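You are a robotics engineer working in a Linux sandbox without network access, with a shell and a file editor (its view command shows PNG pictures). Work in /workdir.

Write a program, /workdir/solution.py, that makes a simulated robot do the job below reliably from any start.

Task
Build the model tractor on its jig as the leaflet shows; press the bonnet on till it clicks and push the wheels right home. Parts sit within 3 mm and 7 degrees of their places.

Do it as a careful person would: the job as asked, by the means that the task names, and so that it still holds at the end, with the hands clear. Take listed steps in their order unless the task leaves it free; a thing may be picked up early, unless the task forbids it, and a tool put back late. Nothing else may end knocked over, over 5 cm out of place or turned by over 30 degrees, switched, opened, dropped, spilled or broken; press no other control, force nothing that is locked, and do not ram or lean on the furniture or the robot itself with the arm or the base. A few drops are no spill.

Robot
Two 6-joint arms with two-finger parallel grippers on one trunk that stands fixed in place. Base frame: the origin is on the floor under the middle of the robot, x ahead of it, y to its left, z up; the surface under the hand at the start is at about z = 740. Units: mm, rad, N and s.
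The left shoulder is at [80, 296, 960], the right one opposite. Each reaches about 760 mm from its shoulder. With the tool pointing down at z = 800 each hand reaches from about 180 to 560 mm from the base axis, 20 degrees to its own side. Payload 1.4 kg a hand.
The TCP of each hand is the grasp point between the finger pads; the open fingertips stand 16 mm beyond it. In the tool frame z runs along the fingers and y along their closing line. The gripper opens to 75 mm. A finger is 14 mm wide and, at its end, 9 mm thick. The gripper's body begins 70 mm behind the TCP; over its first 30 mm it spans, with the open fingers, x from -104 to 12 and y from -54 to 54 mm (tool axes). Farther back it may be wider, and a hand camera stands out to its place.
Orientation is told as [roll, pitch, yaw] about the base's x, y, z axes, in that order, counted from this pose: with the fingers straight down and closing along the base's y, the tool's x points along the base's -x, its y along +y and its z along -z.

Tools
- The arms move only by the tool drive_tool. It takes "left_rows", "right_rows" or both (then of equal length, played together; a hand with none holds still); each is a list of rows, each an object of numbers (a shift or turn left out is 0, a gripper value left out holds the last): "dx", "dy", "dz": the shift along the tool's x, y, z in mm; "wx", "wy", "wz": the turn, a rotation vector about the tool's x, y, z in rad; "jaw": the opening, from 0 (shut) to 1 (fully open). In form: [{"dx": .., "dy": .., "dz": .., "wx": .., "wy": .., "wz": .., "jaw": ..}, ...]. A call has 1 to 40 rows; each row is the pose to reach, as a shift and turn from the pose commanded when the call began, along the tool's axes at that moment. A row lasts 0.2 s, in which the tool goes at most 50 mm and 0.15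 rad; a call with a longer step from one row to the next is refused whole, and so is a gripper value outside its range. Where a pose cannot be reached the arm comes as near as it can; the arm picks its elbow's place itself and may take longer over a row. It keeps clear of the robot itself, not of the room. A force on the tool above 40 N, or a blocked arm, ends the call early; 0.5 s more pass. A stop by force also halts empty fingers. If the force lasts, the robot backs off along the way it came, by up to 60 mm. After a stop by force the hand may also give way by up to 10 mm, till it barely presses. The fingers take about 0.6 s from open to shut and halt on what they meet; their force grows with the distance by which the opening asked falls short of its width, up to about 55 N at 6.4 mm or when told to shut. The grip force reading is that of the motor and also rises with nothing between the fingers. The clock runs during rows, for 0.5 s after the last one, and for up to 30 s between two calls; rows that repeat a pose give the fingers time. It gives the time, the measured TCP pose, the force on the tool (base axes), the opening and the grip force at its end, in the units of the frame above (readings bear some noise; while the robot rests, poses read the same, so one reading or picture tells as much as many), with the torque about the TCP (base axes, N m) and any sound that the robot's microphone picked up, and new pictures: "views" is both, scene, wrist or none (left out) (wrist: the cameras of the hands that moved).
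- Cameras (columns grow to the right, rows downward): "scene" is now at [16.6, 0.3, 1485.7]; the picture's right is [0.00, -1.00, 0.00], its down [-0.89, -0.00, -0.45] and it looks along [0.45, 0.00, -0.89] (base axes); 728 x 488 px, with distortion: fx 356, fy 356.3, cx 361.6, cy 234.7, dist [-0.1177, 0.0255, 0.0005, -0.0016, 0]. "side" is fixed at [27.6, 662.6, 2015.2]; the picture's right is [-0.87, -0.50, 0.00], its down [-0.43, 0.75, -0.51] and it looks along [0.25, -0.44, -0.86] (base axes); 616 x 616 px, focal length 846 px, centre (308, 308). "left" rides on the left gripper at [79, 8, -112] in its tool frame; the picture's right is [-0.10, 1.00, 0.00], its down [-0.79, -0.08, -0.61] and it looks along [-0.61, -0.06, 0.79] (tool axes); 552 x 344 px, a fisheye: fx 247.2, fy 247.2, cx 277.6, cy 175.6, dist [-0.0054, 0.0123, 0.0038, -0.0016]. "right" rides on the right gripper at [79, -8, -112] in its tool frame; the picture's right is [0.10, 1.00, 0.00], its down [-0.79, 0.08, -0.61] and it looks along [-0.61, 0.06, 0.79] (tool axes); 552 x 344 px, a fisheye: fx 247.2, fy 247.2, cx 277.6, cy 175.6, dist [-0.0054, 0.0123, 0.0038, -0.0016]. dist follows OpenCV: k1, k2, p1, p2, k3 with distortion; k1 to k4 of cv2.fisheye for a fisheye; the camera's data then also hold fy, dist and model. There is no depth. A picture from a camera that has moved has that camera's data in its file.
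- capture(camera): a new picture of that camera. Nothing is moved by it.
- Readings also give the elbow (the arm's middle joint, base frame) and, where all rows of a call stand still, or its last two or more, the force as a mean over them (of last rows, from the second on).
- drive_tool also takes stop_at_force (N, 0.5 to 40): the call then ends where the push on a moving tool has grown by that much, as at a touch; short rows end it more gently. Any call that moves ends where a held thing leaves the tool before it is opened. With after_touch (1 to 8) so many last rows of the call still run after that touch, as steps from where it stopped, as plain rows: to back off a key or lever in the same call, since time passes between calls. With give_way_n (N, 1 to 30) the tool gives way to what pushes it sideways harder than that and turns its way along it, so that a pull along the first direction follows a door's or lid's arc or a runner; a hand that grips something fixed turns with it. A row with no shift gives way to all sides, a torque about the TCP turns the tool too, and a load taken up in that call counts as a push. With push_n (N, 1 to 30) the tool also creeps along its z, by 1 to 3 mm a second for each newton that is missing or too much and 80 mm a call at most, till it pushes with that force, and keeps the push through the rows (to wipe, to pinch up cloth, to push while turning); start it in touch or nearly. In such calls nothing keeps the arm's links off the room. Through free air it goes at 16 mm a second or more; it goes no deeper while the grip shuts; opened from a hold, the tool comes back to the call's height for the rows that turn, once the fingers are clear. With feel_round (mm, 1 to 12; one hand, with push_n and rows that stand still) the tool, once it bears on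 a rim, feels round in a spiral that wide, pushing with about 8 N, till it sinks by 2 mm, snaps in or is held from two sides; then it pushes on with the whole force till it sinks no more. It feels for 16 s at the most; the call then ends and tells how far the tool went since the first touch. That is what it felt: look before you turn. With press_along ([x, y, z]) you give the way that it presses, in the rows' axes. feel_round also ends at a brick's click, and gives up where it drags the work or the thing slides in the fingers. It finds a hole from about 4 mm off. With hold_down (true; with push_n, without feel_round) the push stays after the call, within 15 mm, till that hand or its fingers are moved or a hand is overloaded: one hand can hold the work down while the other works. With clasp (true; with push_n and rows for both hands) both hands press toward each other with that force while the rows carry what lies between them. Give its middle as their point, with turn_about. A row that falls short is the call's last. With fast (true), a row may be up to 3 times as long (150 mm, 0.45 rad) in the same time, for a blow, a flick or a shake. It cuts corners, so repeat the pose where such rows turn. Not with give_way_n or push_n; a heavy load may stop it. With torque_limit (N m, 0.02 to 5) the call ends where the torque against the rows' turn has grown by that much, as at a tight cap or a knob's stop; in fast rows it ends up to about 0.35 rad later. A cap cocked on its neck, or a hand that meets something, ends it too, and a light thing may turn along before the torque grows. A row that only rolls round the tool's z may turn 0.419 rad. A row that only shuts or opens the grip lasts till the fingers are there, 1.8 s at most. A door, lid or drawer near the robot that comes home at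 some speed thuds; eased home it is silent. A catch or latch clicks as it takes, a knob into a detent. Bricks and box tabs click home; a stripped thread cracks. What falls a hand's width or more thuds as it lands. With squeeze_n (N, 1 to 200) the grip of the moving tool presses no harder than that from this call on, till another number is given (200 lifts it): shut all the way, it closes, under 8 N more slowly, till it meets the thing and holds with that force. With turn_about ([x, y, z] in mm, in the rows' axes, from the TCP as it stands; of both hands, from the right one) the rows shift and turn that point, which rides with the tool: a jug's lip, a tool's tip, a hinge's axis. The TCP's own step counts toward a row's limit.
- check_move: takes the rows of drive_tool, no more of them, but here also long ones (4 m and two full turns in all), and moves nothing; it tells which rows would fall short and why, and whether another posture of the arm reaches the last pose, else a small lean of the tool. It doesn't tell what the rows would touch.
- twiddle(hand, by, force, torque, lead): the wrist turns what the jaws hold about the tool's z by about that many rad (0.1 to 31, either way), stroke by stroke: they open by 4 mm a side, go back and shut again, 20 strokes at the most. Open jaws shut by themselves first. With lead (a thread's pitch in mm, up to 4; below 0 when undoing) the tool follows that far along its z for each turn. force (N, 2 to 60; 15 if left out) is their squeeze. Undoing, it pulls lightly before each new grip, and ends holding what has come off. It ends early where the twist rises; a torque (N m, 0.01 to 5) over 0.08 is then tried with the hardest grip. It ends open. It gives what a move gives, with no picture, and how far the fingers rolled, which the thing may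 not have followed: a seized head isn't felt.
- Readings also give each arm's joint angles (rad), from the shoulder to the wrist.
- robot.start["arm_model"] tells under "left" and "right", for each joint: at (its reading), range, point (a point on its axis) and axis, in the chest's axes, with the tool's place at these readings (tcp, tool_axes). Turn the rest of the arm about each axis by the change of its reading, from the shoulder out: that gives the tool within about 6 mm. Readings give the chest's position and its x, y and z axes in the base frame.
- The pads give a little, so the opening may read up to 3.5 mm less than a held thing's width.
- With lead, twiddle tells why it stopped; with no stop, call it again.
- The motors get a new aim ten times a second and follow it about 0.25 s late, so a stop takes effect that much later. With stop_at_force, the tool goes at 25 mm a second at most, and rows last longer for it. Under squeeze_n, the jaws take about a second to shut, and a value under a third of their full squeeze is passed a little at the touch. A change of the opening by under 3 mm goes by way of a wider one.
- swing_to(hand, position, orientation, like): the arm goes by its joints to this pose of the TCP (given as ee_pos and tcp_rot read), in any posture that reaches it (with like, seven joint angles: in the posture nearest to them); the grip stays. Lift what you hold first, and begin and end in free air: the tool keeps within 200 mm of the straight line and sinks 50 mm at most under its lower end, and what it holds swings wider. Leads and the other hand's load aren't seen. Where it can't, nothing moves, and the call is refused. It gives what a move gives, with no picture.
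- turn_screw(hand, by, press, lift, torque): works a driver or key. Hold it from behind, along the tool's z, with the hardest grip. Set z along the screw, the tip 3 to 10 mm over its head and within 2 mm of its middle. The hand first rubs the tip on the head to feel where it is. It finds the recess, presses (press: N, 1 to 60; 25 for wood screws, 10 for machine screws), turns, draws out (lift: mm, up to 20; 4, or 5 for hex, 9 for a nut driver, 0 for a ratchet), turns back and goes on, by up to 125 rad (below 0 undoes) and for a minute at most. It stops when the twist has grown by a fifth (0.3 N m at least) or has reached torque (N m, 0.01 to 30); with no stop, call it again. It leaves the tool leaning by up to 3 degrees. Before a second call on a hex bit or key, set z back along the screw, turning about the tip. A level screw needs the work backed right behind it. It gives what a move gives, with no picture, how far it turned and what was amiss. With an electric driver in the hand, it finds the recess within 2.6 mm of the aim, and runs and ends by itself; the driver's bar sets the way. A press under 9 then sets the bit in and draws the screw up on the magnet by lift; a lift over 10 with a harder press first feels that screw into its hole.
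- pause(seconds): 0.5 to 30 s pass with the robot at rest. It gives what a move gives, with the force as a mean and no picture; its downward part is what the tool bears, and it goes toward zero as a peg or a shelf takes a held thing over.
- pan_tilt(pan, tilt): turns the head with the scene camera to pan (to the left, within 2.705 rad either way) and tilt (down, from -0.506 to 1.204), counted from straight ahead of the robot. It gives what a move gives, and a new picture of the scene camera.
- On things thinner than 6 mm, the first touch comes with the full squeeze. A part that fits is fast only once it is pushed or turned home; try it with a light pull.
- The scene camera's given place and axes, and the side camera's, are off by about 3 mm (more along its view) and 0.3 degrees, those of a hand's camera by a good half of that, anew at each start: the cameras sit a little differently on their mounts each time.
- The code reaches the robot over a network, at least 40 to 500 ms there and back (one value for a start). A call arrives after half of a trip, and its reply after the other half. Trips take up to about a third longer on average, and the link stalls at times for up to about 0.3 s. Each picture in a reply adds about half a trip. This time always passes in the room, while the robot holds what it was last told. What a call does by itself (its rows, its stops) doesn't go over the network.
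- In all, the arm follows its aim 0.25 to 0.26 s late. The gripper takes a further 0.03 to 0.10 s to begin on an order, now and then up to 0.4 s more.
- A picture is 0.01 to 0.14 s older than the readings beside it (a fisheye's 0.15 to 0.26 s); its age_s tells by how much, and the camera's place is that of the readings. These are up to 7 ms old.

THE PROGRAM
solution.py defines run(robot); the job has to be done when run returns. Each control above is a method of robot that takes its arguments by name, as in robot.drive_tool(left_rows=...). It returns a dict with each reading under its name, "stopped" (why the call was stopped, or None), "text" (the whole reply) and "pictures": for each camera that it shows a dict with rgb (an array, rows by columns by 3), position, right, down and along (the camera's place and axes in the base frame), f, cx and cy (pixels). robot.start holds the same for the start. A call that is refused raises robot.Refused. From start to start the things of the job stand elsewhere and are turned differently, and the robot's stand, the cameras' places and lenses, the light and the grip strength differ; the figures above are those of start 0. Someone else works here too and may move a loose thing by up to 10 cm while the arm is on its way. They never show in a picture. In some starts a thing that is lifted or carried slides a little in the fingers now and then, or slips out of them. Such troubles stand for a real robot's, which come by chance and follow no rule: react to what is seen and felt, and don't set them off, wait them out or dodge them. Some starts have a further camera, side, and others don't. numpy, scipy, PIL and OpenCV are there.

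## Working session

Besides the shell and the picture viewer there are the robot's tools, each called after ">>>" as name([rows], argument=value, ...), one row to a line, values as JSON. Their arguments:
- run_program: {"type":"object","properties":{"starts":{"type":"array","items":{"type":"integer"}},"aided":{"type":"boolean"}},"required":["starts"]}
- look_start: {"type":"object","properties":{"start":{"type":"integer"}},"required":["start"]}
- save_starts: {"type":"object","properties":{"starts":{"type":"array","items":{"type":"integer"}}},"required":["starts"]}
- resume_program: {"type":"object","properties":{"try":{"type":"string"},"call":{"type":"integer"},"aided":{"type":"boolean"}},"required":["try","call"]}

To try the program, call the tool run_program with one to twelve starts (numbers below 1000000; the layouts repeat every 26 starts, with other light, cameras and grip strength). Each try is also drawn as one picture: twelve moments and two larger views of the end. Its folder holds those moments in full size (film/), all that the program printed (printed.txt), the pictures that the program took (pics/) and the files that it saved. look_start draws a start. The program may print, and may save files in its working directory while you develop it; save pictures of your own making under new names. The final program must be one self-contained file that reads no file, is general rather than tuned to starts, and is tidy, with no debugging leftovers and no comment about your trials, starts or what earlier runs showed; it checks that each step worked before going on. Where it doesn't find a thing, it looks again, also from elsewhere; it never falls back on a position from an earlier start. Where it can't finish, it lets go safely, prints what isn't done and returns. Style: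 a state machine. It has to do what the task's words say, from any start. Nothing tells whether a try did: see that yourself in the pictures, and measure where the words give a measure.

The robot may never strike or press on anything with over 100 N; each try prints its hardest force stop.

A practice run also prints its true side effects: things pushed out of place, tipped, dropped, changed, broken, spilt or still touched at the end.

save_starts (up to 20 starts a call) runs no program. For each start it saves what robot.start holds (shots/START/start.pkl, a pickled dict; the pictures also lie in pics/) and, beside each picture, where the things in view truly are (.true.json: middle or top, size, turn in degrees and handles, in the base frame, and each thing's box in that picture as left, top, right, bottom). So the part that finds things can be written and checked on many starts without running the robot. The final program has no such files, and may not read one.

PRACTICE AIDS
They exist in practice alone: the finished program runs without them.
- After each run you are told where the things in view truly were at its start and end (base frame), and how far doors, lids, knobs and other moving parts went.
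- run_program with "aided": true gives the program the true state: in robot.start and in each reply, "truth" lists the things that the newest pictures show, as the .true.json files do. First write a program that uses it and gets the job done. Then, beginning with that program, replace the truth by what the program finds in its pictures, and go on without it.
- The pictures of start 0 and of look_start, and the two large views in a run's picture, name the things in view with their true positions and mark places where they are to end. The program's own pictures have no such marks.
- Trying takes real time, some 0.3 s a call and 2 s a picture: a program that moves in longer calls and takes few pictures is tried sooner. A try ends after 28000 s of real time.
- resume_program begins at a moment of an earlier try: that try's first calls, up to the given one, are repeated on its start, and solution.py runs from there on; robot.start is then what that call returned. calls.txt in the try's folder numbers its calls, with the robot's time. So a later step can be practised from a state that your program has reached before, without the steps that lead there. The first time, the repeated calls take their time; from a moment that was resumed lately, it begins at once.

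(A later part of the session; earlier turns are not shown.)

```bash
cd /workdir && cat src/90_job.py && cat dev/hooks.py
```

```text
# ----------------------------------------------------------------------------------------------
# The job as a state machine: each state does one step, checks it, and names the state to follow
# ----------------------------------------------------------------------------------------------
SETBACKS_PER_STEP, LEVELLINGS_PER_STEP, REPAIRS_PER_PART = 10, 6, 3


class Job:
    def __init__(self, robot):
        self.cell = Cell(robot)
        self.survey, self.hands = Survey(self.cell), Hands(self.cell)
        self.todo, self.repairs, self.setbacks, self.levellings = list(SLOTS), [], 0, 0
        self.ready = self.clearing = False
        self.part = self.step = self.fitting = None

    def advance(self, state):
        try:
            return getattr(self, state)()
        except (Setback, self.cell.robot.Refused) as trouble:
            print(f'{state}: {trouble}')
            self.setbacks += 1
            return 'recover' if self.setbacks <= SETBACKS_PER_STEP else 'give_up'

    @property
    def wants_levelling(self):
        cell = self.cell
        return cell.askew and cell.thing('bonnet').slot and self.levellings < LEVELLINGS_PER_STEP

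    def settle(self):
        """The arms have done what they were at."""
        for arm in self.cell.arms:
            arm.aim = arm.retreat = None

    def reopen(self, thing):
        """Puts a fitted part back at the head of the list, unless it was seen to often enough."""
        if self.repairs.count(thing.slot.name) >= REPAIRS_PER_PART:
            return False
        self.repairs.append(thing.slot.name)
        self.todo, self.part, thing.slot = [thing.slot, *self.todo], thing, None
        return True

    def set_up(self):
        cell, survey = self.cell, self.survey
        for arm in cell.arms:
            cell.follow(arm, [arm.home], 32)
        survey.find_board()
        survey.take_stock()
        for arm in cell.arms:
            survey.calibrate(arm)
        survey.find_chassis()
        self.ready = True
        return 'choose'

    def choose(self):
        cell, self.clearing = self.cell, False
        bonnet = cell.thing('bonnet')
        if self.wants_levelling:
            return 'level'
        if bonnet.slot and not cell.latched and self.reopen(bonnet):
            return 'grip_again'
        if not self.todo:
            return 'inspect'
        self.survey.take_stock()
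        parts = [thing for thing in cell.loose() if thing.kind == self.todo[0].kind]
        found = [thing for thing in parts if thing.place is not None]
        if not found:
            self.survey.search(parts[0])
            return 'choose'
        self.part = min(found, key=lambda thing: len(found) > 1 and Plan(cell, thing, self.todo[0]).price)
        return 'plan' if self.part.examined else 'examine'

    def examine(self):
        self.survey.examine(self.part)
        return 'plan'

    def plan(self):
        cell, part = self.cell, self.part
        self.settle()
        if self.clearing:
            self.step = easiest_rest(cell, part) if part.hand else easiest_take(cell, part, EZ * LIFT)
        else:
            self.step = Plan(cell, part, self.todo[0]).step
        if self.step:
            return self.step.kind
        if self.clearing:
            return 'give_up'
        self.setbacks += 1
        return 'make_room' if self.setbacks <= SETBACKS_PER_STEP else 'give_up'

    def make_room(self):
        """No grasp will do: the part, or a neighbour in its way, is set down elsewhere; or the part is nudged."""
        cell, part = self.cell, self.part
        self.clearing = True
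        if part.hand:
            return 'plan'
        neighbours = [thing for thing in cell.loose() if thing is not part and thing.place is not None]
        for thing in sorted(neighbours, key=lambda thing: size(thing.middle - part.middle))[:4]:
            place, thing.place = thing.place, None
            helps, thing.place = Plan(cell, part, self.todo[0]).step, place
            if helps:
                self.part = thing
                return 'plan' if thing.examined else 'examine'
        if part.kind not in HOLDERS:
            self.step = easiest_take(cell, part, EZ * LIFT) or easiest_nudge(cell, part)
            if self.step:
                return self.step.kind
        part.examined = False
        raise Setback(f'no grasp takes the {part.kind} to its place')

    def nudge(self):
        self.hands.nudge(self.part, self.step)
        self.clearing = False
        return 'examine'

    def take(self):
        self.hands.take(self.part, self.step)
        return 'plan'

    def hand_over(self):
        self.hands.hand_over(self.part, self.step)
        return 'plan'

    def put_down(self):
        self.hands.put_down(self.part, self.step.place)
        self.survey.examine(self.part)
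        return 'choose' if self.clearing else 'plan'

    def insert(self):
        self.fitting = Fitting(self.hands, self.part, self.todo[0], self.step.place)
        self.fitting.approach()
        return 'enter'

    def enter(self):
        self.fitting.enter()
        return 'push_home'

    def push_home(self):
        self.fitting.push_home()
        return 'release'

    def release(self):
        self.hands.let_go(self.part)
        if self.survey.seating(self.part, self.todo[0], self.fitting.look()) == 'home':
            return 'tick_off'
        return 'check'

    def check(self):
        """A closer look at a part that may or may not be in its slot."""
        part, slot = self.part, self.todo[0]
        pts = cube(self.cell.slot_pose(slot)[0][:3, 3], 15)
        views = self.survey.look_over(pts, ((0.3, -0.7, -0.7), (0.3, 0.7, -0.7)))
        verdict = self.survey.seating(part, slot, views)
        if verdict == 'away':
            part.forget()
            raise Setback(f'the {part.kind} is not in its slot')
        return 'tick_off' if verdict == 'home' or self.repairs.count(slot.name) >= REPAIRS_PER_PART else 'grip_again'

    def grip_again(self):
        cell, part, slot = self.cell, self.part, self.todo[0]
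        print(f'the {part.kind} is not right home')
        self.repairs.append(slot.name)
        step = easiest_take(cell, part, cell.slot_pose(slot)[1])
        if step is None:
            return 'tick_off'
        self.hands.grip(part, step)
        self.fitting = Fitting(self.hands, part, slot, cell.nearest_seat(slot, part.pose))
        return 'push_home'

    def tick_off(self):
        self.settle()
        self.part.slot, self.part = self.todo.pop(0), None
        self.setbacks = self.levellings = 0
        return 'choose'

    def level(self):
        """The chassis has been disturbed. Where it has not settled on its jig again, it is put back."""
        cell, bonnet = self.cell, self.cell.thing('bonnet')
        self.levellings += 1
        cell.park(*cell.arms)
        self.survey.find_tractor()
        step = (cell.leans or cell.off_jig) and easiest_take(cell, bonnet, 4 * EZ)
        note('  lean', cell.lean, cell.askew, show(cell.chassis.pose), step and step.arm.side, cell.robot.file)
        cell.askew = bool(step)
        if step:
            print('the chassis does not sit on its jig')
            self.hands.level(bonnet, step)
            self.settle()
        return 'recover'

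    def inspect(self):
        """Looks the whole tractor over, and sees again to a part that has come out of place."""
        self.cell.park(*self.cell.arms)
        views = self.survey.look_over(cube((0, 0, 30), 70), ((0.7, 0, -0.7), (0, -0.7, -0.7), (0, 0.7, -0.7)))
        if self.wants_levelling:
            return 'level'
        amiss = [thing for thing in self.cell.things[1:] if thing.slot and not thing.slot.covered
                 and (self.survey.seating(thing, thing.slot, views) != 'home' or thing.slot.clicks > self.cell.latched)]
        if any(self.reopen(thing) for thing in amiss):
            return 'check'
        self.todo = [thing.slot for thing in amiss]
        return 'finish'

    def recover(self):
        cell, part = self.cell, self.part
        for arm in cell.arms:
            self.hands.withdraw(arm)
        if not self.ready:
            return 'set_up'
        if self.wants_levelling:
            return 'level'
        if cell.askew:
            cell.place_base(cell.chassis, pose())
        if part and part.hand:
            self.clearing |= not self.hands.finds_grip(part)
            cell.park(*cell.arms)
            cell.look_from_head()
            return 'plan'
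        if part and part.place is not None and not part.examined:
            slot = self.todo[0]
            if apart(part.place, cell.slot_pose(slot)[0])[0] < slot.depth + 25:
                return 'check'
            if part.overview is None:
                part.forget()
        return 'choose'

    def give_up(self):
        """Sets down what is held, where it can."""
        for arm in self.cell.arms:
            with suppress(Setback, self.cell.robot.Refused):
                self.hands.withdraw(arm)
                held = self.cell.held_by(arm)
                step = held and easiest_rest(self.cell, held)
                if step:
                    self.hands.put_down(held, step.place)
        return 'finish'

    def finish(self):
        with suppress(Setback, self.cell.robot.Refused):
            self.cell.park(*self.cell.arms)
        print('not done: ' + '; '.join(slot.name for slot in self.todo) if self.todo else 'the tractor is built')


def run(robot):
    job, state = Job(robot), 'set_up'
    while state:
        state = job.advance(state)
# ---- development hooks (never in the final file) ----
import pickle, glob, os, time, json
np.set_printoptions(precision=1, suppress=True, linewidth=170)
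NAMES={'engine block':'engine','radiator':'radiator','exhaust stack':'exhaust','steering wheel':'steering wheel','tractor seat':'seat','mudguard':'mudguard','big rear wheel':'rear wheel','small front wheel':'front wheel','bonnet':'bonnet','tractor chassis':'chassis'}
CENTRE={'bonnet':(0,0,16),'seat':(0,-0.8,19),'mudguard':(7,0,20.2),'engine':(0,0,15),'radiator':(0,0,20),'steering wheel':(0,0,6),'exhaust':(0,0,26),'front wheel':(0,0,0),'rear wheel':(0,0,0),'chassis':(0,0,66)}
def from_truth(t,B):
    kind=NAMES[t['name']]; R=spin(EZ,t['yaw']+90)
    if t.get('tilt',0)>45:
        if kind in('mudguard','engine'): R=R@spin(EY,-90 if abs(t['tilt']-90)<20 or kind=='engine' else 60)
        if kind=='radiator': R=R@spin(EX,90)
        if kind=='seat': R=R@spin(EX,69)
    return kind,pose(np.array(t['centre'])-B[:3,3])@R@pose(-np.array(CENTRE[kind],float))
_files={}
class Spy:
    def __init__(self,robot,count=0): self.__dict__.update(robot=robot,count=count,start=robot.start,Refused=robot.Refused,last=robot.start,truth=robot.start.get('truth'),file=None,skips=0)
    def __getattr__(self,name):
        f=getattr(self.robot,name)
        def call(**k):
            self.count+=1; r=f(**k); self.last=r
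            if r.get('truth'): self.truth=r['truth']
            if name!='drive_tool' and 'heard' in r['text']: note('   >>',self.count,name,first(r['text'])[:100])
            if name=='drive_tool':
                t=first(r['text']).strip(' |')
                if t and (t!=self.__dict__.get('said') or 'heard' in t): note('   >>',self.count,t[:300])
                self.said=t; self.force={s:r[s+'_force'] for s in ('left','right')}
            for cam,p in (r.get('pictures') or {}).items():
                fs=sorted(glob.glob(f'pics/*_{cam}.png'),key=lambda f:int(f[5:].split('_')[0]))
                if fs: _files[id(p['rgb'])]=(p['rgb'],os.path.abspath(fs[-1])); self.file=fs[-1]
            for key in list(_files)[:-80]: del _files[key]
            return r
        return call
def _shapes():
    d={k:v for k,v in globals().items() if isinstance(v,Shape)}; d.update({'S'+k:v for k,v in SHAPES.items()}); d.update({'F%d'%i:f[0] for i,f in enumerate(FIXTURES)}); d.update({'slot%d'%i:s for i,s in enumerate(SLOTS)}); return d
def snap(name,obj,spy):
    ids={id(v):k for k,v in _shapes().items()}
    class P(pickle.Pickler):
        def persistent_id(self,o):
            if o is spy: return ('robot',)
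            if isinstance(o,type) and globals().get(o.__name__) is o and o.__module__==Shape.__module__: return ('class',o.__name__)
            if id(o) in ids: return ('shape',ids[id(o)])
            if isinstance(o,np.ndarray) and id(o) in _files: return ('rgb',_files[id(o)][1])
    with open(f'snap_{spy.count:04d}_{name}.pkl'.replace(' ',''),'wb') as f: P(f).dump(obj)
def unsnap(path,spy=None):
    sh=_shapes()
    class U(pickle.Unpickler):
        def persistent_load(self,k):
            if k[0]=='robot': return spy
            if k[0]=='class': return globals()[k[1]]
            if k[0]=='shape': return sh[k[1]]
            if not os.path.exists(k[1]): return np.zeros((488,728,3) if 'scene' in k[1] else (344,552,3),np.uint8)
            rgb=cv2.imread(k[1])[:,:,::-1].copy(); _files[id(rgb)]=(rgb,k[1]); return rgb
    path=sorted(glob.glob(path))[-1]
    if spy: spy.count=int(os.path.basename(path).split('_')[1])
    o=U(open(path,'rb')).load()
    if spy:
        job=o[0]
        for a in job.cell.arms:
            if a.side+'_ee_pos' in spy.start: assert apart(a.chain.fk(a.q),read_pose(spy.start,a.side))[0]<4,'snapshot does not match the call'
    return o
def show(T,ref=None):
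    d=gap(np.eye(4),T if ref is None else inv(ref)@T); return '(%.1f %.1f %.1f|%.1f %.1f %.1f)'%(*d[:3],*np.degrees(d[3:]))
def first(text): return ' | '.join(l for l in text.split('\n') if not l.startswith(('left_','right_','t:','chest','head')) and 'joints allow a turn' not in l)
_print=print
def note(*a):
    with open('log.txt','a') if 'runs/' in os.getcwd() else open('/dev/stdout','a') as f: _print(*a,file=f)
def print(*a,**k):
    if not str(a[0]).startswith(tuple(k+':' for k in vars(Job))) or 'runs/' not in os.getcwd(): _print(*a,**k)
    if 'runs/' in os.getcwd(): note('!!',*a)
def drive_job(job,state,spy,stop=()):
    while state and state not in stop:
        t0=time.process_time(); w0=time.time(); snap(state,(job,state),spy); c0=spy.count
        name=job.todo[0].name if job.todo else ''
        if state not in('plan',): note(f'[{c0}] {state} {name}')
        new=job.advance(state)
        if state=='tick_off' and spy.truth: tell_fit(job,name)
        if state in('set_up',) or time.process_time()-t0>20: note(f'    ({state}: cpu {time.process_time()-t0:.0f} real {time.time()-w0:.0f})')
        state=new
    snap('end',(job,state),spy)
def start_number(): return int(os.getcwd().split('start')[-1])
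def slots_named(*names): return [next(s for s in SLOTS if s.name==n) for n in names]
def tell_truth(job,kind=None):
    job.cell.robot.capture(camera='scene')
    for t in job.cell.robot.truth or []:
        k=NAMES.get(t['name'])
        if k and (kind is None or k in kind): note('   truth',k,np.array(t['centre'])-job.cell.board[:3,3],t['yaw'],t.get('tilt'))
def tell_fit(job,name):
    T={}
    for t in job.cell.robot.truth: T.setdefault(NAMES.get(t['name']),[]).append(t)
    if 'chassis' in T: c=T['chassis'][0]; note('   truth chassis',c['centre'],c['yaw'],c.get('tilt'))
SHARES=''
def note_shares(a,b):
    global SHARES; SHARES='%.2f %.2f'%(a,b)
def off(T,ref):
    d=gap(ref,T); return '[%.1f %.1f %.1f|%.1f %.1f %.1f]'%(*d[:3],*np.degrees(d[3:]))
```

```bash
cd /workdir && cat src/65_cell.py
```

```text
# ----------------------------------------------------------------------------------------------
# The robot among the things: moves that keep clear of them, and looks at them
# ----------------------------------------------------------------------------------------------
LEVEL = np.array([4.0, 1.5])  # degrees by which the chassis may lean sideways and lengthways
KEEL = np.array([(0, -76, 38.0), (0, 94, 38.0)])


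def rolled(degrees):
    """The chassis as it leans over an edge of its jig; the farther it leans, the more it has slid off that edge."""
    edge = pose((14 * np.sign(degrees), 0, 38))
    return shifted(edge @ spin(EY, degrees) @ inv(edge), -EX * degrees * abs(degrees) / 95)


def pitched(degrees):
    """The chassis as it rests with one end on top of the posts that should stand beyond it."""
    edge = pose((0, 58 if degrees < 0 else -70, 38))
    return shifted(edge @ spin(EX, degrees) @ inv(edge), EY * 2.5 * np.sign(degrees))


CHASSIS_LEEWAY = leeway((0.7, 0.7, 0.2), (0.15, 0.2, 0.4))
MISHAPS = ([(rolled(degrees), leeway((1.5, 0.7, 0.6), (0.3, 1.8, 0.5))) for degrees in range(-20, 21, 4) if degrees]
           + [(pitched(degrees), leeway((0.7, 1.5, 0.3), (0.3, 0.4, 0.4))) for degrees in (-4.0, 1.9)])


def between(A, B, step):
    """Poses on the straight way from A (left out) to B."""
    distance, angle = apart(A, B)
    count = int(max(distance, 3 * angle) / step) + 1
    return nudged(A, np.outer(np.arange(1, count + 1) / count, gap(A, B)))


class Cell:
    def __init__(self, robot):
        self.robot, self.random = robot, np.random.default_rng(1)
        self.arms = [Arm(robot.start, side) for side in ('left', 'right')]
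        self.balances = {camera: np.ones(3) for camera in ('left', 'right', 'scene')}
        self.chassis = Thing('chassis', pose())
        self.things = [self.chassis] + [Thing(kind) for kind in MAIN_PAINTS for slot in SLOTS if slot.kind == kind]
        self.views, self.head, self.sound_samples = [], None, []
        self.latched = self.askew = False
        self.set_board(pose((420, 0, 750)))

    def ask(self, control, **arguments):
        """Calls one of the robot's controls, and listens for the bonnet's catch."""
        reply = getattr(self.robot, control)(**arguments)
        for sound in re.findall(r'\b(?:snap|click|pop)', reply['text'].partition('heard')[2]):
            self.latched = sound != 'pop'
        return reply

    def set_board(self, board):
        self.board = board
        for arm in self.arms:
            arm.calibration.from_base = inv(board)

    def other(self, arm):
        return self.arms[arm is self.arms[0]]

    def thing(self, kind):
        return next(thing for thing in self.things if thing.kind == kind)

    def loose(self):
        return [thing for thing in self.things[1:] if not thing.slot and not thing.hand]

    def missing(self):
        return [thing for thing in self.loose() if thing.place is None]

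    def held_by(self, arm):
        return next((thing for thing in self.things if thing.hand is arm), None)

    def free_arms(self):
        return [arm for arm in self.arms if not self.held_by(arm)]

    @property
    def lean(self):
        """By how many degrees the chassis leans to its right and forward."""
        return np.degrees(np.arcsin(self.chassis.pose[:2, 2]))

    @property
    def leans(self):
        return bool((np.abs(self.lean) > LEVEL).any())

    @property
    def off_jig(self):
        return size((apply(self.chassis.pose, KEEL) - KEEL)[:, :2]).max() > 9

    def slot_pose(self, slot):
        """Where a part belongs, and the way that it comes out."""
        base = self.thing(slot.on).pose
        return base @ slot.place, base[:3, :3] @ slot.way_out

    def nearest_seat(self, slot, T):
        """Of the poses, all alike, in which a part sits in a slot: the one that is turned least from T."""
        seats = self.slot_pose(slot)[0] @ symmetries(slot.kind)
        return seats[apart(seats, T)[1].argmin()]

    def bodies(self, *left_out):
        return FIXTURES + [thing.body for thing in self.things if thing not in left_out and thing.pose is not None]

    def robot_bodies(self, *arms):
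        return [body for arm in arms for body in arm.bodies(finger=FINGER, palm=PALM)]

    # -- room to move ---------------------------------------------------------------------------
    def obstacles(self, arm, more=(), left_out=None):
        """What an arm has to keep clear of; more holds bodies of the other arm as it will be later."""
        other = [*self.other(arm).bodies(), *more]
        return Obstacles([*self.bodies(self.held_by(arm), left_out), *other]), Berth(other)

    def clearance(self, arm, links, obstacles, rough=False, opening=None):
        moving, held = arm.bodies(links, opening), self.held_by(arm)
        (things, other_arm), load = obstacles, [(held.shape, moving[-1][1] @ held.grip)] if held else []
        pts = corners(moving + load)
        return np.minimum.reduce([ground_distance(pts).min(-1), furniture_distance(pts).min(-1),
                                  things.distance(moving + load, rough=rough), other_arm.distance(moving)])

    def vias(self, arm, ends):
        """Postures above and behind the ends of a move, toward home, and some at random."""
        tools = arm.tool_at(ends)
        near, margin = arm.links_for(np.concatenate([shifted(tools, EZ * d) for d in (25, 60, 110)]
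                                                    + [backed(tools, d) for d in (30, 80, 150)]
                                                    + [shifted(tools, (d / 6, 0, d)) for d in (60, 130)]), 1)
        folded = [ends + share * (arm.home - ends) * (0, 1, 1, 1, 0, 0) for share in (0.15, 0.3, 0.6, 1.0)]
        drawn = ends[0] + self.random.random((30, 6)) * (ends[1] - ends[0])
        drawn += self.random.random((30, 1)) * (arm.home - drawn) + self.random.normal(0, 0.2, (30, 6))
        return np.clip(np.vstack([near[margin > -0.15], *folded, arm.home, *arm.trail, drawn]),
                       arm.chain.lo + 0.04, arm.chain.hi - 0.04)

    def route(self, arm, goal, opening=None, caution=1.0):
        """Link angles to pass on a clear way to the goal, or None. Away from its ends the way needs more room."""
        ends, obstacles = np.array([arm.links, goal]), self.obstacles(arm)
        room = self.clearance(arm, ends, obstacles, False, opening) * 0.8 - 1.5
        trunk_room = arm.trunk_room(ends, opening) - 1

        def clear(links, rough):
            gone, ample = caution * effort(links[:, None] - ends), (FIELD_RANGE - 2) * caution ** 0.5
            good = self.clearance(arm, links, obstacles, rough, opening) >= np.minimum((room + gone / 6).min(1), ample)
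            return good & (arm.trunk_room(links, opening) >= np.minimum((trunk_room + gone / 25).min(1), 14))

        @lru_cache(None)
        def passable(a, b):
            links = np.linspace(nodes[a], nodes[b], 2 + int(lengths[a, b] / 14))
            return clear(links[1::2], True).all() and clear(links, False).all()

        vias = self.vias(arm, ends)
        nodes = np.vstack([ends, vias[clear(vias, True)]])
        lengths = effort(nodes[:, None] - nodes) + 20
        for _ in range(300):
            onward, path = shortest_path(lengths, indices=1, return_predecessors=True)[1], [0]
            if onward[0] < 0:
                break
            while path[-1] != 1:
                path.append(onward[path[-1]])
            blocked = next((edge for edge in zip(path, path[1:]) if not passable(*sorted(edge))), None)
            if blocked is None:
                return list(nodes[path[1:]])
            lengths[blocked] = lengths[blocked[::-1]] = np.inf
        return None

    # -- moves ----------------------------------------------------------------------------------
    def regain(self, arm):
        """A stop leaves the commanded pose unknown; a swing to where the hand is makes it known again."""
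        with suppress(self.robot.Refused):
            if arm.stopped_at:
                place, turn, joints = (list(arm.stopped_at[arm.side + key])
                                       for key in ('_ee_pos', '_tcp_rot', '_joint angles'))
                arm.read(self.ask('swing_to', hand=arm.side, position=place, orientation=turn, like=joints))
                arm.command, arm.stopped_at = read_pose(arm.stopped_at, arm.side), None

    def drive(self, arm, commands, passed=(), opening=None, **limits):
        """Plays commanded poses; passed holds the link angles that they are to bring about."""
        self.regain(arm)
        commands = within_row_limits(arm.command, commands)
        while commands:
            now, commands = commands[:40], commands[40:]
            rows = as_rows(arm.command, now)
            if opening is not None:
                rows[0]['jaw'] = float(np.clip(opening / FULL_OPENING, 0, 1))
            order = {arm.side + '_rows': rows}
            if len(rows) > 2 and 'fall short' in self.ask('check_move', **order)['text']:
                note('  SHORT', self.robot.last['text'].split('(', 1)[1][:110])
                raise NoWay(f'the {arm.side} arm cannot go that way')
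            reply = self.ask('drive_tool', **order, **limits)
            arm.command = now[-1]
            for each in self.arms:
                each.read(reply, passed if each is arm and not commands and not reply['stopped'] else ())
            distance, angle = apart(arm.command, read_pose(reply, arm.side))
            if reply['stopped'] or 'out of reach' in reply['text'] or (not commands and (distance > 45 or angle > 9)):
                for each in self.arms:
                    each.command, each.stopped_at = read_pose(reply, each.side), reply
                    if self.held_by(each) and re.search(f'{each.side} hand.*left the tool', reply['stopped'] or ''):
                        self.held_by(each).drop()
                raise Setback(f"the {arm.side} hand was {reply['stopped'] or 'short of its aim'}")

    def follow(self, arm, path, step, opening=None, room=None):
        path = paced(arm, path, step, room)
        commands = arm.chain.fk(arm.led(path))
        self.drive(arm, [*commands] + [commands[-1]] * 2, path, opening)

    def travel(self, arm, goal, opening=None, way=None):
        for caution in (1, 1, 0.5, 0.25):
            way = way or self.route(arm, goal, opening, caution)
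        if way is None:
            raise Setback(f'the {arm.side} hand has no clear way')
        arm.trail, arm.retreat = arm.trail[-10:] + [arm.links, *way[:-1]], None
        self.follow(arm, way, 32, opening, partial(self.clearance, arm, obstacles=self.obstacles(arm), opening=opening))

    def slide(self, arm, tool, step=7):
        """A straight move of the tool."""
        links = arm.links_along(between(arm.tool, tool, 6))
        distance, angle = apart(arm.tool_at(links[-1]), tool)
        if distance > 4 or angle > 8:
            raise Setback(f'the {arm.side} hand is at the end of its reach')
        self.follow(arm, links, step)

    def stroke(self, arm, goal, way_out, length, deeper=0.0):
        """A stroke whose run-up has room, also when it is aimed deeper than the goal."""
        obstacles = self.obstacles(arm)
        onward = np.diff(arm.links_for(shifted(goal, np.outer((0, -deeper), way_out)))[0], axis=0)

        def room(links, commands):
            return np.minimum.reduce([self.clearance(arm, links, obstacles), arm.trunk_room(commands) + 8,
                                      self.clearance(arm, links + onward, obstacles)])

        return Stroke(arm, goal, way_out, length, room)

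    def strike(self, stroke, aim):
        path, commands = stroke.rows(aim)
        self.drive(stroke.arm, stroke.arm.chain.fk(commands), path)

    def press(self, arm, tool, point, force):
        """A straight move of the tool, at whose end it presses with a force for a moment."""
        path = paced(arm, arm.links_for(between(arm.tool, tool, 6))[0], 5)
        path = np.vstack([path, [path[-1]] * 13])
        share = np.interp(np.arange(-len(path), 0), (-15, -11, -6, -1), (0, 1, 1, 0))
        self.drive(arm, arm.chain.fk(arm.led(path) + np.outer(share, arm.bearing(point, force))), path)

    def wiggle(self, arm, tool, way_out):
        """Leans toward poses round one that lies beyond what the tool touches, so that a lead-in can draw a part in."""
        ways = swung(way_out, np.arange(12) * np.pi / 3, unit(np.cross(way_out, EY)))
        links = arm.links_for(shifted(tool, np.vstack([ways * np.linspace(1.0, 2.2, 12)[:, None], (0, 0, 0)])))[0]
        commands = links + arm.lead(np.where(links > arm.links, 1, -1))
        self.drive(arm, arm.chain.fk(np.repeat(commands, 2, 0)))

    def ease(self, arm):
        """Takes the load off the joints."""
        now, slack = arm.chain.ik(arm.command)[0], arm.links + arm.SAG
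        self.drive(arm, arm.chain.fk(np.linspace(now, slack, 3)[1:]))

    def set_jaws(self, arm, opening, squeeze=200):
        self.drive(arm, [arm.command], opening=opening, squeeze_n=squeeze)

    def back_away(self, arm):
        """A short straight move, mostly up and back, along the way that leaves the most room."""
        ways = unit(EZ - arm.tool[:3, 2] + self.random.normal(0, 0.8, (60, 3)))
        paths = arm.links_along(shifted(arm.tool, ways[:, None] * np.linspace(5, 40, 8)[:, None]))
        links = paths.reshape(-1, 6)
        room = np.minimum(self.clearance(arm, links, self.obstacles(arm)), arm.trunk_room(links) + 5)
        self.follow(arm, paths[np.exp(-room / 4).reshape(len(ways), -1).sum(1).argmin()], 7)

    def park(self, *arms):
        """Takes arms home, in an order that leaves each a way."""
        arms = [arm for arm in arms if effort(arm.links - arm.home) > 30]
        while arms:
            arm, way = next(((arm, way) for arm in arms for way in [self.route(arm, arm.home)] if way), (arms[0], None))
            if way is None:
                self.back_away(arm)
            self.travel(arm, arm.home, way=way)
            arms.remove(arm)

    # -- looks ----------------------------------------------------------------------------------
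    def look(self, arm):
        picture = self.ask('capture', camera=arm.side)['pictures'][arm.side]
        calibration = arm.calibration
        arm.q = arm.chain.ik(camera_pose(picture) @ inv(arm.read_mount))[0]
        guess, spread = calibration.camera(arm.q, arm.slack)[0], calibration.spread(arm.q, arm.slack)
        located = locate_camera(picture['rgb'], Lens(picture), guess, spread)
        if located:
            calibration.learn(arm.q, arm.slack, *located)
        view = self.view(arm.side, picture, calibration.camera(arm.q, arm.slack)[0], 1.0 if located else 0.3)
        self.views = self.views[-39:] + [view]
        return view

    def view(self, camera, picture, cam, trust):
        self.balances[camera] = white_balance(picture['rgb'], self.balances[camera])
        return View(picture, cam, self.robot_bodies(*self.arms), self.balances[camera], trust)

    def follow_base(self, base, views):
        """Measures the chassis, or a part that carries another; what is fitted goes along with the chassis."""
        guess, prior = (pose(), CHASSIS_LEEWAY) if base is self.chassis else (base.place, leeway(0.5, 0.4))
        fit = self.fit_base(base, guess, views, prior)
        if base is self.chassis and fit.share < 0.52 and fit.length > 12:
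            leaning = max((self.fit_base(base, T, views, prior) for T, prior in MISHAPS), key=lambda fit: fit.share)
            note('  leaning %.2f %.2f' % (fit.share, leaning.share), show(leaning.pose))
            fit = leaning if leaning.share > max(fit.share + 0.12, FAIR_SHARE) else fit
        self.place_base(base, fit.pose)
        share = fit.share if fit.length > 12 else FAIR_SHARE
        self.askew = share < FAIR_SHARE or self.leans
        return share

    def fit_base(self, base, guess, views, prior):
        self.place_base(base, guess)
        return fit_edges(base.shape, guess, views, self.bodies(base), prior)

    def place_base(self, base, place):
        change = place @ inv(base.place)
        for thing in self.things:
            if thing is base or (thing.slot and base is self.chassis):
                thing.place = rigid(change @ thing.place)

    def tool_turns(self, arm, target, count):
        """Turns of the tool, at random, such as the arm may take near a point."""
        draw, toward = self.random.uniform, apply(self.board, target) - arm.chain.points[0]
        R = (spin(EZ, np.degrees(np.arctan2(toward[1], toward[0])) + draw(-20, 20, count))
             @ spin(EY, draw(-65, 10, count)) @ spin(EX, draw(-50, 50, count)) @ spin(EZ, draw(-115, 115, count)))
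        return pose(R=(inv(self.board) @ R)[:, :3, :3] @ TOOL_DOWN)

    def viewpoints(self, arm, target, near, far, count=2500):
        """Link angles and camera poses, at random, that show a point above the fingers."""
        draw, cams = self.random.uniform, self.tool_turns(arm, target, count) @ arm.mount
        rays = arm.lens.rays(np.stack([draw(100, 455, count), draw(50, 120, count)], 1))
        cams[:, :3, 3] = target - (cams[:, :3, :3] @ rays[..., None])[..., 0] * draw(near, far, (count, 1))
        tools = cams @ inv(arm.mount)
        lowest = 35 if len(arm.calibration.samples) > 1 else 140
        good = (arm.chain.ik(self.board @ tools)[1] > 0.15) & (tools[:, 2, 3] > lowest) & (cams[:, 2, 3] > 70)
        if not good.any():
            return np.zeros((0, 6)), cams[good]
        links, margin = arm.links_for(tools[good], 1)
        return links[margin > 0.1], cams[good][margin > 0.1]

    def go_to_see(self, arms, pts, hidden_by, price, near=150, far=270, keep_off=()):
        """Takes one of the arms to where some points show best; price rates the directions of view."""
        target, choices = pts.mean(0), []
        for arm in arms:
            links, cams = self.viewpoints(arm, target, near, far)
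            sight = target - cams[:, :3, 3]
            marks = in_frame(arm.lens, apply(inv(cams), MAT_MARKS), 10)
            mat = (marks[1] & (marks[0][..., 1] < 170) & (size(MAT_MARKS - cams[:, None, :3, 3]) < 380)).sum(1)
            costs = (price(unit(sight)) + size(sight) / 100 + effort(links - arm.links) / 1200
                     + np.maximum(12 - mat, 0) / 4)
            best, obstacles = np.argsort(costs), self.obstacles(arm, keep_off)
            for rough, kept in ((True, 40), (False, 25)):
                best = best[self.clearance(arm, links[best], obstacles, rough) > 20][:kept] if len(best) else best
            best = best[arm.trunk_room(links[best]) > 15] if len(best) else best
            bodies = hidden_by + self.robot_bodies(self.other(arm))
            for i in best:
                d = pts - cams[i, :3, 3]
                own = hand_bodies(cams[i] @ inv(arm.mount), arm.opening, FINGER, PALM)
                shown = in_frame(arm.lens, apply(inv(cams[i]), pts), 12)[1]
                shown &= reach_along(bodies + own, cams[i, :3, 3], unit(d)) > size(d) - 1
                choices.append((costs[i] + 4 * (1 - shown.mean()), arm, links[i]))
        for _, arm, links in sorted(choices, key=lambda choice: choice[0])[:8]:
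            way = self.route(arm, links)
            if way:
                with suppress(NoWay):
                    self.travel(arm, links, way=way)
                    return arm
        raise Setback('no hand can look there')

    def look_from_head(self):
        picture = self.ask('capture', camera='scene')['pictures']['scene']
        board = find_board(picture, self.board[2, 3])
        guess = inv(self.board if board is None else board) @ camera_pose(picture)
        located = locate_head(picture, guess)
        if located is not None:
            self.follow_board(located)
        return self.view('scene', picture, guess if located is None else located, 0.3)

    def follow_board(self, head):
        """Notices from the head's pose in the board frame whether the board has slid, and allows for it."""
        if self.head is None:
            self.head = head
        slide = gap(pose(), head @ inv(self.head)) * (1, 1, 0, 0, 0, 1)
        note('  board', slide[:2], '%.2f' % np.degrees(slide[5]))
        if size(slide[:2]) + 150 * abs(slide[5]) > 1.5:
            self.head, slide = head, nudged(pose(), slide)
            self.set_board(self.board @ inv(slide))
            for arm, samples in zip(self.arms, self.sound_samples):
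                if samples:
                    arm.calibration.refit([(q, slack, slide @ cam, weight) for q, slack, cam, weight in samples])
        self.sound_samples = [arm.calibration.samples for arm in self.arms]
```

```bash
cd /workdir && cat src/80_hands.py src/85_fitting.py
```

```text
# ----------------------------------------------------------------------------------------------
# What the hands do with a part
# ----------------------------------------------------------------------------------------------
def held_leeway(arm, shift):
    """A held part can only slide and turn between the pads."""
    R = np.kron(np.eye(2), arm.tool[:3, :3])
    return R @ leeway((shift, 0.5, shift), (0.4, 1.5 * shift, 0.4)) @ R.T


def holds(arm, width):
    """Whether the shut fingers' opening suits a part's width; the pads give a little."""
    return max(width - 4.5, 0.75) < arm.opening < width + 2


class Hands:
    def __init__(self, cell):
        self.cell = cell

    def reach(self, arm, tool, way_out, length, within=2.0):
        """Brings the tool to a pose in free air; it does not push on where something holds it up."""
        stroke, aim, miss = self.cell.stroke(arm, tool, way_out, length), tool, np.zeros(6)
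        for attempt in range(3):
            self.cell.strike(stroke, aim)
            before, miss = miss, gap(arm.tool, tool)
            note('  reach', miss[:3], np.degrees(miss[3:]))
            if attempt == 0 and size(miss[:3]) < 3 * within:
                arm.learn_lags(stroke.ways)
            if size(miss[:3]) < within:
                return
            if max(miss[2], before[2]) < -within:
                break
            aim = nudged(aim, miss * min(0.6 if attempt else 1, 3 * within / size(miss[:3])))
        self.cell.ease(arm)
        if size(miss[:3]) > 2 * within:
            raise Setback(f'the {arm.side} hand does not get to its place')

    def grasp(self, arm, thing, step, doubt):
        """Closes a hand on a part, after a last look at it; gives the part's pose in the tool's frame."""
        cell, grasp, width = self.cell, step.grasp, step.width
        arm.aim = thing.pose @ grasp @ step.lean
        cell.travel(arm, arm.links_for(backed(arm.aim))[0], step.opening)
        fit = fit_edges(thing.shape, thing.pose, [cell.look(arm)], cell.bodies(thing), doubt)
        note('  refit', show(fit.pose, thing.pose), '%.2f %.0f' % (fit.share, fit.length), cell.robot.file)
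        if fit.share < FAIR_SHARE and fit.length > 12:
            thing.examined = False
            raise Setback(f'the {thing.kind} is not where it was')
        tool = fit.pose @ grasp @ step.lean
        thing.place, thing.examined = fit.pose, False
        arm.retreat = SimpleNamespace(tool=backed(tool), opening=step.opening)
        self.reach(arm, tool, -tool[:3, 2], BACK_OFF)
        cell.set_jaws(arm, 0, 20 if (thing.kind, width) in EDGE_PINCHES else 200)
        note('  width %.1f of %.1f' % (arm.opening, width), show(arm.tool, tool))
        if not holds(arm, width):
            raise Setback(f'the {arm.side} hand has not got the {thing.kind} as meant')
        meant = inv(arm.tool) @ tool
        return nudged(meant, np.r_[0, -meant[1, 3], 0, np.cross(meant[:3, 1], EY)]) @ inv(grasp)

    def grip(self, thing, step):
        self.cell.park(self.cell.other(step.arm))
        thing.place = step.place
        thing.hold(step.arm, self.grasp(step.arm, thing, step, leeway(0.7, 1)), step.width)

    def take(self, thing, step):
        cell, arm = self.cell, step.arm
        self.grip(thing, step)
        low, grip = arm.tool, thing.grip
        arm.retreat.tool = shifted(low, EZ * LIFT)
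        cell.slide(arm, arm.retreat.tool)
        self.check_grip(thing)
        if (thing.kind, thing.width) in EDGE_PINCHES and size(gap(grip, thing.grip)[[3, 5]]) > deg(6):
            cell.slide(arm, shifted(low, 3 * EZ))
            self.let_go(thing)
            raise Setback(f'the {thing.kind} has rolled between the fingers')

    def hand_over(self, thing, step):
        cell, giver, taker = self.cell, step.arm, self.cell.other(step.arm)
        cell.park(taker)
        giver.aim = step.tool
        cell.travel(giver, giver.links_for(step.tool)[0])
        self.check_grip(thing)
        grip = self.grasp(taker, thing, step, leeway(2.5, 1))
        opening = open_for(thing.width)
        thing.hold(taker, grip, step.width)
        taker.retreat = None
        cell.set_jaws(giver, opening)
        cell.slide(giver, backed(giver.tool, 45))
        self.check_grip(thing)

    def put_down(self, thing, place):
        cell, arm = self.cell, thing.hand
        cell.park(cell.other(arm))
        arm.aim = place @ inv(thing.grip)
        cell.travel(arm, arm.links_for(shifted(arm.aim, EZ * LIFT))[0])
        self.measure_grip(thing, [cell.look(arm)], True)
        tool = place @ inv(thing.grip)
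        cell.press(arm, tool, thing.middle, -1.0 * EZ)
        note('  down', show(arm.tool, tool))
        self.let_go(thing)

    def nudge(self, thing, step):
        cell, arm = self.cell, step.arm
        cell.park(cell.other(arm))
        arm.aim = step.tool
        cell.travel(arm, arm.links_for(shifted(step.tool, DESCENT * EZ))[0], 0)
        cell.look(arm)
        arm.retreat = SimpleNamespace(tool=arm.tool, opening=0)
        self.reach(arm, step.tool, EZ, DESCENT, 3.0)
        thing.place, thing.examined, thing.overview = step.place, False, None
        cell.slide(arm, shifted(step.tool, step.shift), 4)
        cell.slide(arm, shifted(step.tool, step.shift - 10 * unit(step.shift) + DESCENT * EZ))

    def level(self, bonnet, step):
        """Takes the tractor by its bonnet, and sets it down on its jig. One that has left the jig is lifted back;
        one that only leans is drawn against the low side."""
        cell, arm = self.cell, step.arm
        cell.park(cell.other(arm))
        low_side, cheek, off_jig = unit([*cell.lean, 0]), np.array([0, 30, 43.0]), cell.off_jig
        tool = bonnet.slot.place @ inv(self.grasp(arm, bonnet, step, leeway(0.7, 1)))
        cell.place_base(cell.chassis, pose())
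        if off_jig:
            cell.slide(arm, shifted(arm.tool, 14 * EZ), 4)
            cell.slide(arm, shifted(tool, 24 * EZ), 4)
            arm.retreat.tool = backed(tool)
            self.reach(arm, shifted(tool, 9 * EZ), EZ, 15, 1.0)
            cell.press(arm, shifted(arm.tool, -9 * EZ), cheek, -2 * EZ)
        else:
            cell.press(arm, shifted(arm.tool, 3 * low_side), cheek, 1.5 * low_side)
            cell.press(arm, shifted(tool, 2.5 * low_side), cheek, -4 * EZ)
        note('  levelled', off(arm.tool, tool))
        cell.ease(arm)
        arm.retreat.tool = backed(arm.tool)
        self.draw_back(arm)

    def let_go(self, thing):
        """Opens the fingers and draws them back, so wide and along such a line as leaves them the most room."""
        cell, arm = self.cell, thing.hand
        cell.ease(arm)
        thing.place, thing.hand = thing.pose, None
        spares, slants = np.array(list(product((3.5, SPARE_TO_LEAVE, 13, 19, 26), (0, -0.35, 0.35, -0.8, 0.8)))).T
        openings, steps = open_for(thing.width, spares), np.linspace(0, BACK_OFF, 8)
        tools = arm.tool @ pose(unit(np.outer(slants, EX) - EZ)[:, None] * steps[:, None])
        links = arm.links_along(tools)
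        distance, angle = apart(arm.tool_at(links[:, -1]), tools[:, -1])
        room = cell.clearance(arm, links.reshape(-1, 6), cell.obstacles(arm), False, np.repeat(openings, len(steps)))
        trunk_room = arm.trunk_room(links[:, -1], openings)[:, None] + 3 + BACK_OFF - steps
        room = np.minimum(room.reshape(len(tools), -1), trunk_room)
        best = np.argmin(np.exp(-room / 3).sum(1) + 0.1 * np.abs(slants) + distance + angle / 4)
        note('  leaves', spares[best], slants[best], room[best])
        arm.retreat = SimpleNamespace(tool=tools[best, -1], opening=openings[best])
        self.draw_back(arm)

    def draw_back(self, arm):
        cell, retreat, arm.retreat = self.cell, arm.retreat, None
        if not cell.held_by(arm):
            cell.set_jaws(arm, retreat.opening)
        cell.slide(arm, retreat.tool)
        if cell.clearance(arm, arm.links[None], cell.obstacles(arm)) < 6:
            note('  tight')
            cell.back_away(arm)

    def withdraw(self, arm):
        """After a setback: takes a hand back into free air, and notes the pose that let it down.
        A bonnet that has clicked is let go, or it would lift the tractor."""
        held = self.cell.held_by(arm)
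        if held and arm.opening < max(held.width - 6, 0.75):
            held.drop()
        elif held and held.kind == 'bonnet' and self.cell.latched:
            self.let_go(held)
        if arm.aim is not None:
            arm.letdowns.append(arm.aim)
            arm.aim = None
        if arm.retreat:
            self.draw_back(arm)

    def measure_grip(self, thing, views, wide):
        """Finds how a held part lies between the fingers; gives the share of its edges that were found."""
        arm, others = thing.hand, self.cell.bodies(thing)
        prior = held_leeway(arm, 0.5 if not wide else 1.3 if len(views) == 1 else 2.0)
        last = arm.tool @ nudged(thing.first_grip, gap(thing.first_grip, thing.grip) * (1, 0.6, 1, 0.6, 1, 0.6))
        down = unit(np.cross(arm.tool[:3, 1], np.cross(-EZ + 0.05 * arm.tool[:3, 2], arm.tool[:3, 1])))
        guesses = [last]
        if wide:
            guesses += [*shifted(last, np.outer((3.5, 7), down)), arm.tool @ thing.first_grip]
        fits = [fit_edges(thing.shape, guess, views, others, prior) for guess in guesses]
        fit = max(fits, key=lambda fit: fit.share - size(gap(thing.pose, fit.pose)[:3]) / 150)
        note('  grip', show(fit.pose, thing.pose), np.array([f.share for f in fits]) * 100, '%.0f' % fit.length, self.cell.robot.file) if wide else 0
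        if wide and fit.share < 0.55 and fit.length > 12:
            twisted = self.twisted_fit(thing, views)
            note('  finds', show(twisted.pose, thing.pose), '%.2f > %.2f %.0f %d' % (fit.share, twisted.share, twisted.length, len(views)))
            if twisted.share > max(fit.share + 0.12, FAIR_SHARE + 0.08) and twisted.length > 25:
                fit, thing.first_grip = twisted, inv(arm.tool) @ twisted.pose
        if fit.share >= FAIR_SHARE:
            thing.grip = inv(arm.tool) @ fit.pose
        return fit.share if fit.length > 12 else FAIR_SHARE

    def twisted_fit(self, thing, views):
        """The best fit of a held part if it has slid or turned far between the pads, or rolled on its edges."""
        pads, others = thing.hand.tool @ pose(9 * EZ), self.cell.bodies(thing)

        def best(changes, prior):
            guesses = pads @ np.array(changes) @ inv(pads) @ thing.pose
            return max((fit_edges(thing.shape, T, views, others, prior) for T in guesses), key=lambda fit: fit.share)

        slid = best([*spin(EY, np.arange(-30, 31, 10)), *pose(6 * np.array([EX, -EX, EZ, -EZ]))],
                    held_leeway(thing.hand, 2.5))
        rolled_over = best([spin(EY, turn) @ spin(axis, roll)
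                            for turn, axis, roll in product((-10, 0, 10), (EX, EZ), (-10, 10))], leeway(3, 4))
        rolled_over.share -= 0.07  # it is the less likely
        return max(slid, rolled_over, key=lambda fit: fit.share)

    def finds_grip(self, thing):
        """Looks with both hands for a held part, and tells whether it is known again how that lies."""
        cell, arm = self.cell, thing.hand
        views, pts = [cell.look(arm)], apply(thing.pose, thing.shape.few_points)
        own = unit(thing.middle - views[0].eye)
        with suppress(Setback):
            views.append(cell.look(cell.go_to_see([cell.other(arm)], pts, cell.bodies(thing),
                                                  lambda d: 2 * np.abs(d @ own), 150, 330)))
        return self.measure_grip(thing, views, True) > FAIR_SHARE

    def check_grip(self, thing):
        if self.measure_grip(thing, [self.cell.look(thing.hand)], True) < FAIR_SHARE:
            raise Setback(f'the {thing.kind} is not in the hand as it should be')
# ----------------------------------------------------------------------------------------------
# Fitting a held part into its slot: short strokes, each aimed by what both hands' cameras show
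# ----------------------------------------------------------------------------------------------
class Search:
    """Odds for where a hole truly lies, across the way in, from where the pictures put it."""

    STEP = 0.15

    def __init__(self, way_out, middle):
        first = unit(np.cross(way_out, EY))
        a, b = np.mgrid[-22:23, -22:23] * self.STEP
        self.way_out = way_out
        self.places = middle + a[..., None] * first + b[..., None] * np.cross(way_out, first)
        self.odds = (1 + (a * a + b * b) / 0.6) ** -2.2

    def missed_at(self, place):
        distance = size(np.cross(self.places - place, self.way_out))
        self.odds *= 0.15 + 0.85 / (1 + np.exp((0.7 - distance) / 0.12))

    @property
    def best(self):
        chances = ndimage.gaussian_filter(self.odds, 0.65 / self.STEP, mode='constant')
        return self.places.reshape(-1, 3)[chances.argmax()]


class Fitting:
    def __init__(self, hands, thing, slot, seat):
        self.hands, self.cell, self.thing, self.slot = hands, hands.cell, thing, slot
        self.arm, self.eyes, self.planned_grip = thing.hand, [thing.hand], thing.first_grip
        self.share = self.base_share = 1.0
        self.turn, self.goal = inv(self.cell.slot_pose(slot)[0]) @ seat, seat
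        reachable = [hover for hover in HOVERS if self.arm.links_for(self.tool_at(slot.depth + hover))[1] > 0.06]
        self.hover = max(reachable, default=min(HOVERS))

    @property
    def way_out(self):
        return self.cell.slot_pose(self.slot)[1]

    @property
    def seat(self):
        """The chosen one of the poses, all alike, in which the part sits in its slot."""
        return self.cell.slot_pose(self.slot)[0] @ self.turn

    def nose(self, T):
        return apply(T, -self.slot.nose * self.way_out @ self.seat[:3, :3])

    def offset(self):
        """How far the part's nose is from home: along the way out, and across it."""
        off = self.nose(self.thing.pose) - self.nose(self.seat)
        return off @ self.way_out, off - self.way_out * (off @ self.way_out)

    def entered(self):
        height, aside = self.offset()
        return height < self.slot.depth - 2.2 and size(aside) < (3 if height > self.slot.depth - 6 else 4.5)

    def tool_at(self, height, aside=0.0):
        return shifted(self.goal, self.way_out * height + aside) @ inv(self.thing.grip)

    @property
    def given_way(self):
        """Whether the chassis leans under the push; it will right itself, so the goal stays."""
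        return apart(self.seat, self.goal)[1] > 2.5

    def look(self):
        """New views from the hands, and from them the pose of what the part goes onto."""
        views = [self.cell.look(arm) for arm in self.eyes]
        self.base_share = self.cell.follow_base(self.cell.thing(self.slot.on), views)
        return views

    def watch(self, arriving=False):
        views = self.look()
        if self.base_share < FAIR_SHARE - 0.07:
            raise Setback(f'the {self.slot.on} is not where it was')
        if arriving or not self.given_way:
            self.goal = self.seat
        share = self.hands.measure_grip(self.thing, views, arriving)
        if share < max(FAIR_SHARE, self.share - 0.14) and not arriving:
            share = self.hands.measure_grip(self.thing, views, True)
        self.share = share
        if share < FAIR_SHARE:
            raise Setback(f'the {self.thing.kind} is not in the hand as it should be')
        note_shares(share, self.base_share)

    def post_observer(self):
        """Puts the other hand where it sees the part's leading side from a new direction, if it can."""
        cell, arm, thing, way_out, tool = self.cell, self.arm, self.thing, self.way_out, self.tool_at(0)
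        skin = apply(shifted(self.seat, way_out * (self.slot.depth + 3)), thing.shape.skin)
        leading = skin[np.argsort(skin @ way_out)[:len(skin) // 2]]
        own = unit(leading.mean(0) - apply(arm.tool, arm.mount[:3, 3]))
        swept = [body for T in (tool, backed(tool)) for body in arm.bodies(arm.links_for(T)[0])]
        with suppress(Setback):
            self.eyes = [arm, cell.go_to_see([cell.other(arm)], leading[::len(leading) // 25], cell.bodies(thing),
                                             lambda d: 2 * np.abs(d @ own) + 1.5 * (d @ way_out) ** 2, 150, 330, swept)]

    def approach(self):
        cell, arm = self.cell, self.arm
        cell.park(cell.other(arm))
        arm.aim = self.tool_at(0)
        cell.travel(arm, arm.links_for(self.tool_at(self.slot.depth + self.hover))[0])
        self.post_observer()
        self.watch(arriving=True)

    def strike(self, stroke, aim):
        if self.thing.first_grip is not self.planned_grip:
            raise Setback(f'the {self.thing.kind} has turned in the hand')
        self.cell.strike(stroke, aim)
        self.watch()

    def enter(self):
        """Brings the part's nose into the mouth of its slot."""
        cell, arm, depth, way_out = self.cell, self.arm, self.slot.depth, self.way_out
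        arm.retreat = SimpleNamespace(tool=arm.tool, opening=open_for(self.thing.width))
        stroke = cell.stroke(arm, self.tool_at(depth + 5), way_out, self.hover - 5, 8.5)
        search = Search(way_out, self.slot.safe_side)
        self.strike(stroke, stroke.goal)
        arm.learn_lags(stroke.ways)
        bias, leaned = gap(stroke.goal, arm.tool), 0
        note('  hover', off(self.thing.pose, self.seat), SHARES, 'bias', bias[:3], np.degrees(bias[3:]), show(cell.chassis.pose), len(self.eyes))
        for strokes in range(2, 12):
            aim = nudged(self.tool_at(depth - 3.5, search.best), -bias)
            self.strike(stroke, aim)
            height, aside = self.offset()
            note('  peck', search.best, '%.1f' % (height - depth), aside, off(self.thing.pose, self.seat), SHARES, cell.robot.file)
            if size(aside) > 9 or height > depth + 12:
                break
            if self.entered():
                return
            miss = gap(aim, arm.tool)[:3] - bias[:3]
            bias[:3] += (miss - way_out * (miss @ way_out)) / min(strokes, 3)
            toward = search.best - aside
            steady = not self.given_way and toward @ self.slot.safe_side < 0.5
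            if size(toward) < 1.7 and steady and self.wiggles_in(toward / 2):
                return
            # a part that tips the chassis has caught it on the side that goes down
            search.missed_at(search.best - 0.3 * unit([*cell.lean, 0]) if self.given_way else aside)
            leaned += size(cell.lean) * self.given_way
            if leaned > 16:
                raise Setback(f'the chassis gives way to the {self.thing.kind}')
        raise Setback(f'the {self.thing.kind} does not go in')

    def wiggles_in(self, toward):
        """Wiggles the part on the mouth of its slot, for as long as it sinks."""
        for _ in range(3):
            height = self.offset()[0]
            self.cell.wiggle(self.arm, shifted(self.arm.tool, toward - 5.5 * self.way_out), self.way_out)
            self.watch()
            note('  wiggle %.1f' % (self.offset()[0] - self.slot.depth), self.offset()[1], SHARES, show(self.cell.chassis.pose))
            if self.entered() or self.given_way or self.offset()[0] > height - 0.8 or size(self.offset()[1]) > 3:
                break
            toward = 0
        return self.entered()

    def push_home(self):
        cell, slot, correction = self.cell, self.slot, np.zeros(3)
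        for force in slot.forces:
            cell.press(self.arm, self.tool_at(0, correction), self.nose(self.thing.pose), -self.way_out * force)
            self.watch()
            note('  pressed %.0f' % force, off(self.thing.pose, self.seat), SHARES, cell.robot.force[self.arm.side], 'base', show(cell.chassis.pose), cell.robot.file)
            height, aside = self.offset()
            if size(aside) > 5:
                raise Setback(f'the {self.thing.kind} has missed its slot')
            if height < 0.8 and (cell.latched or not slot.clicks):
                return
            correction -= 0.8 * aside
```

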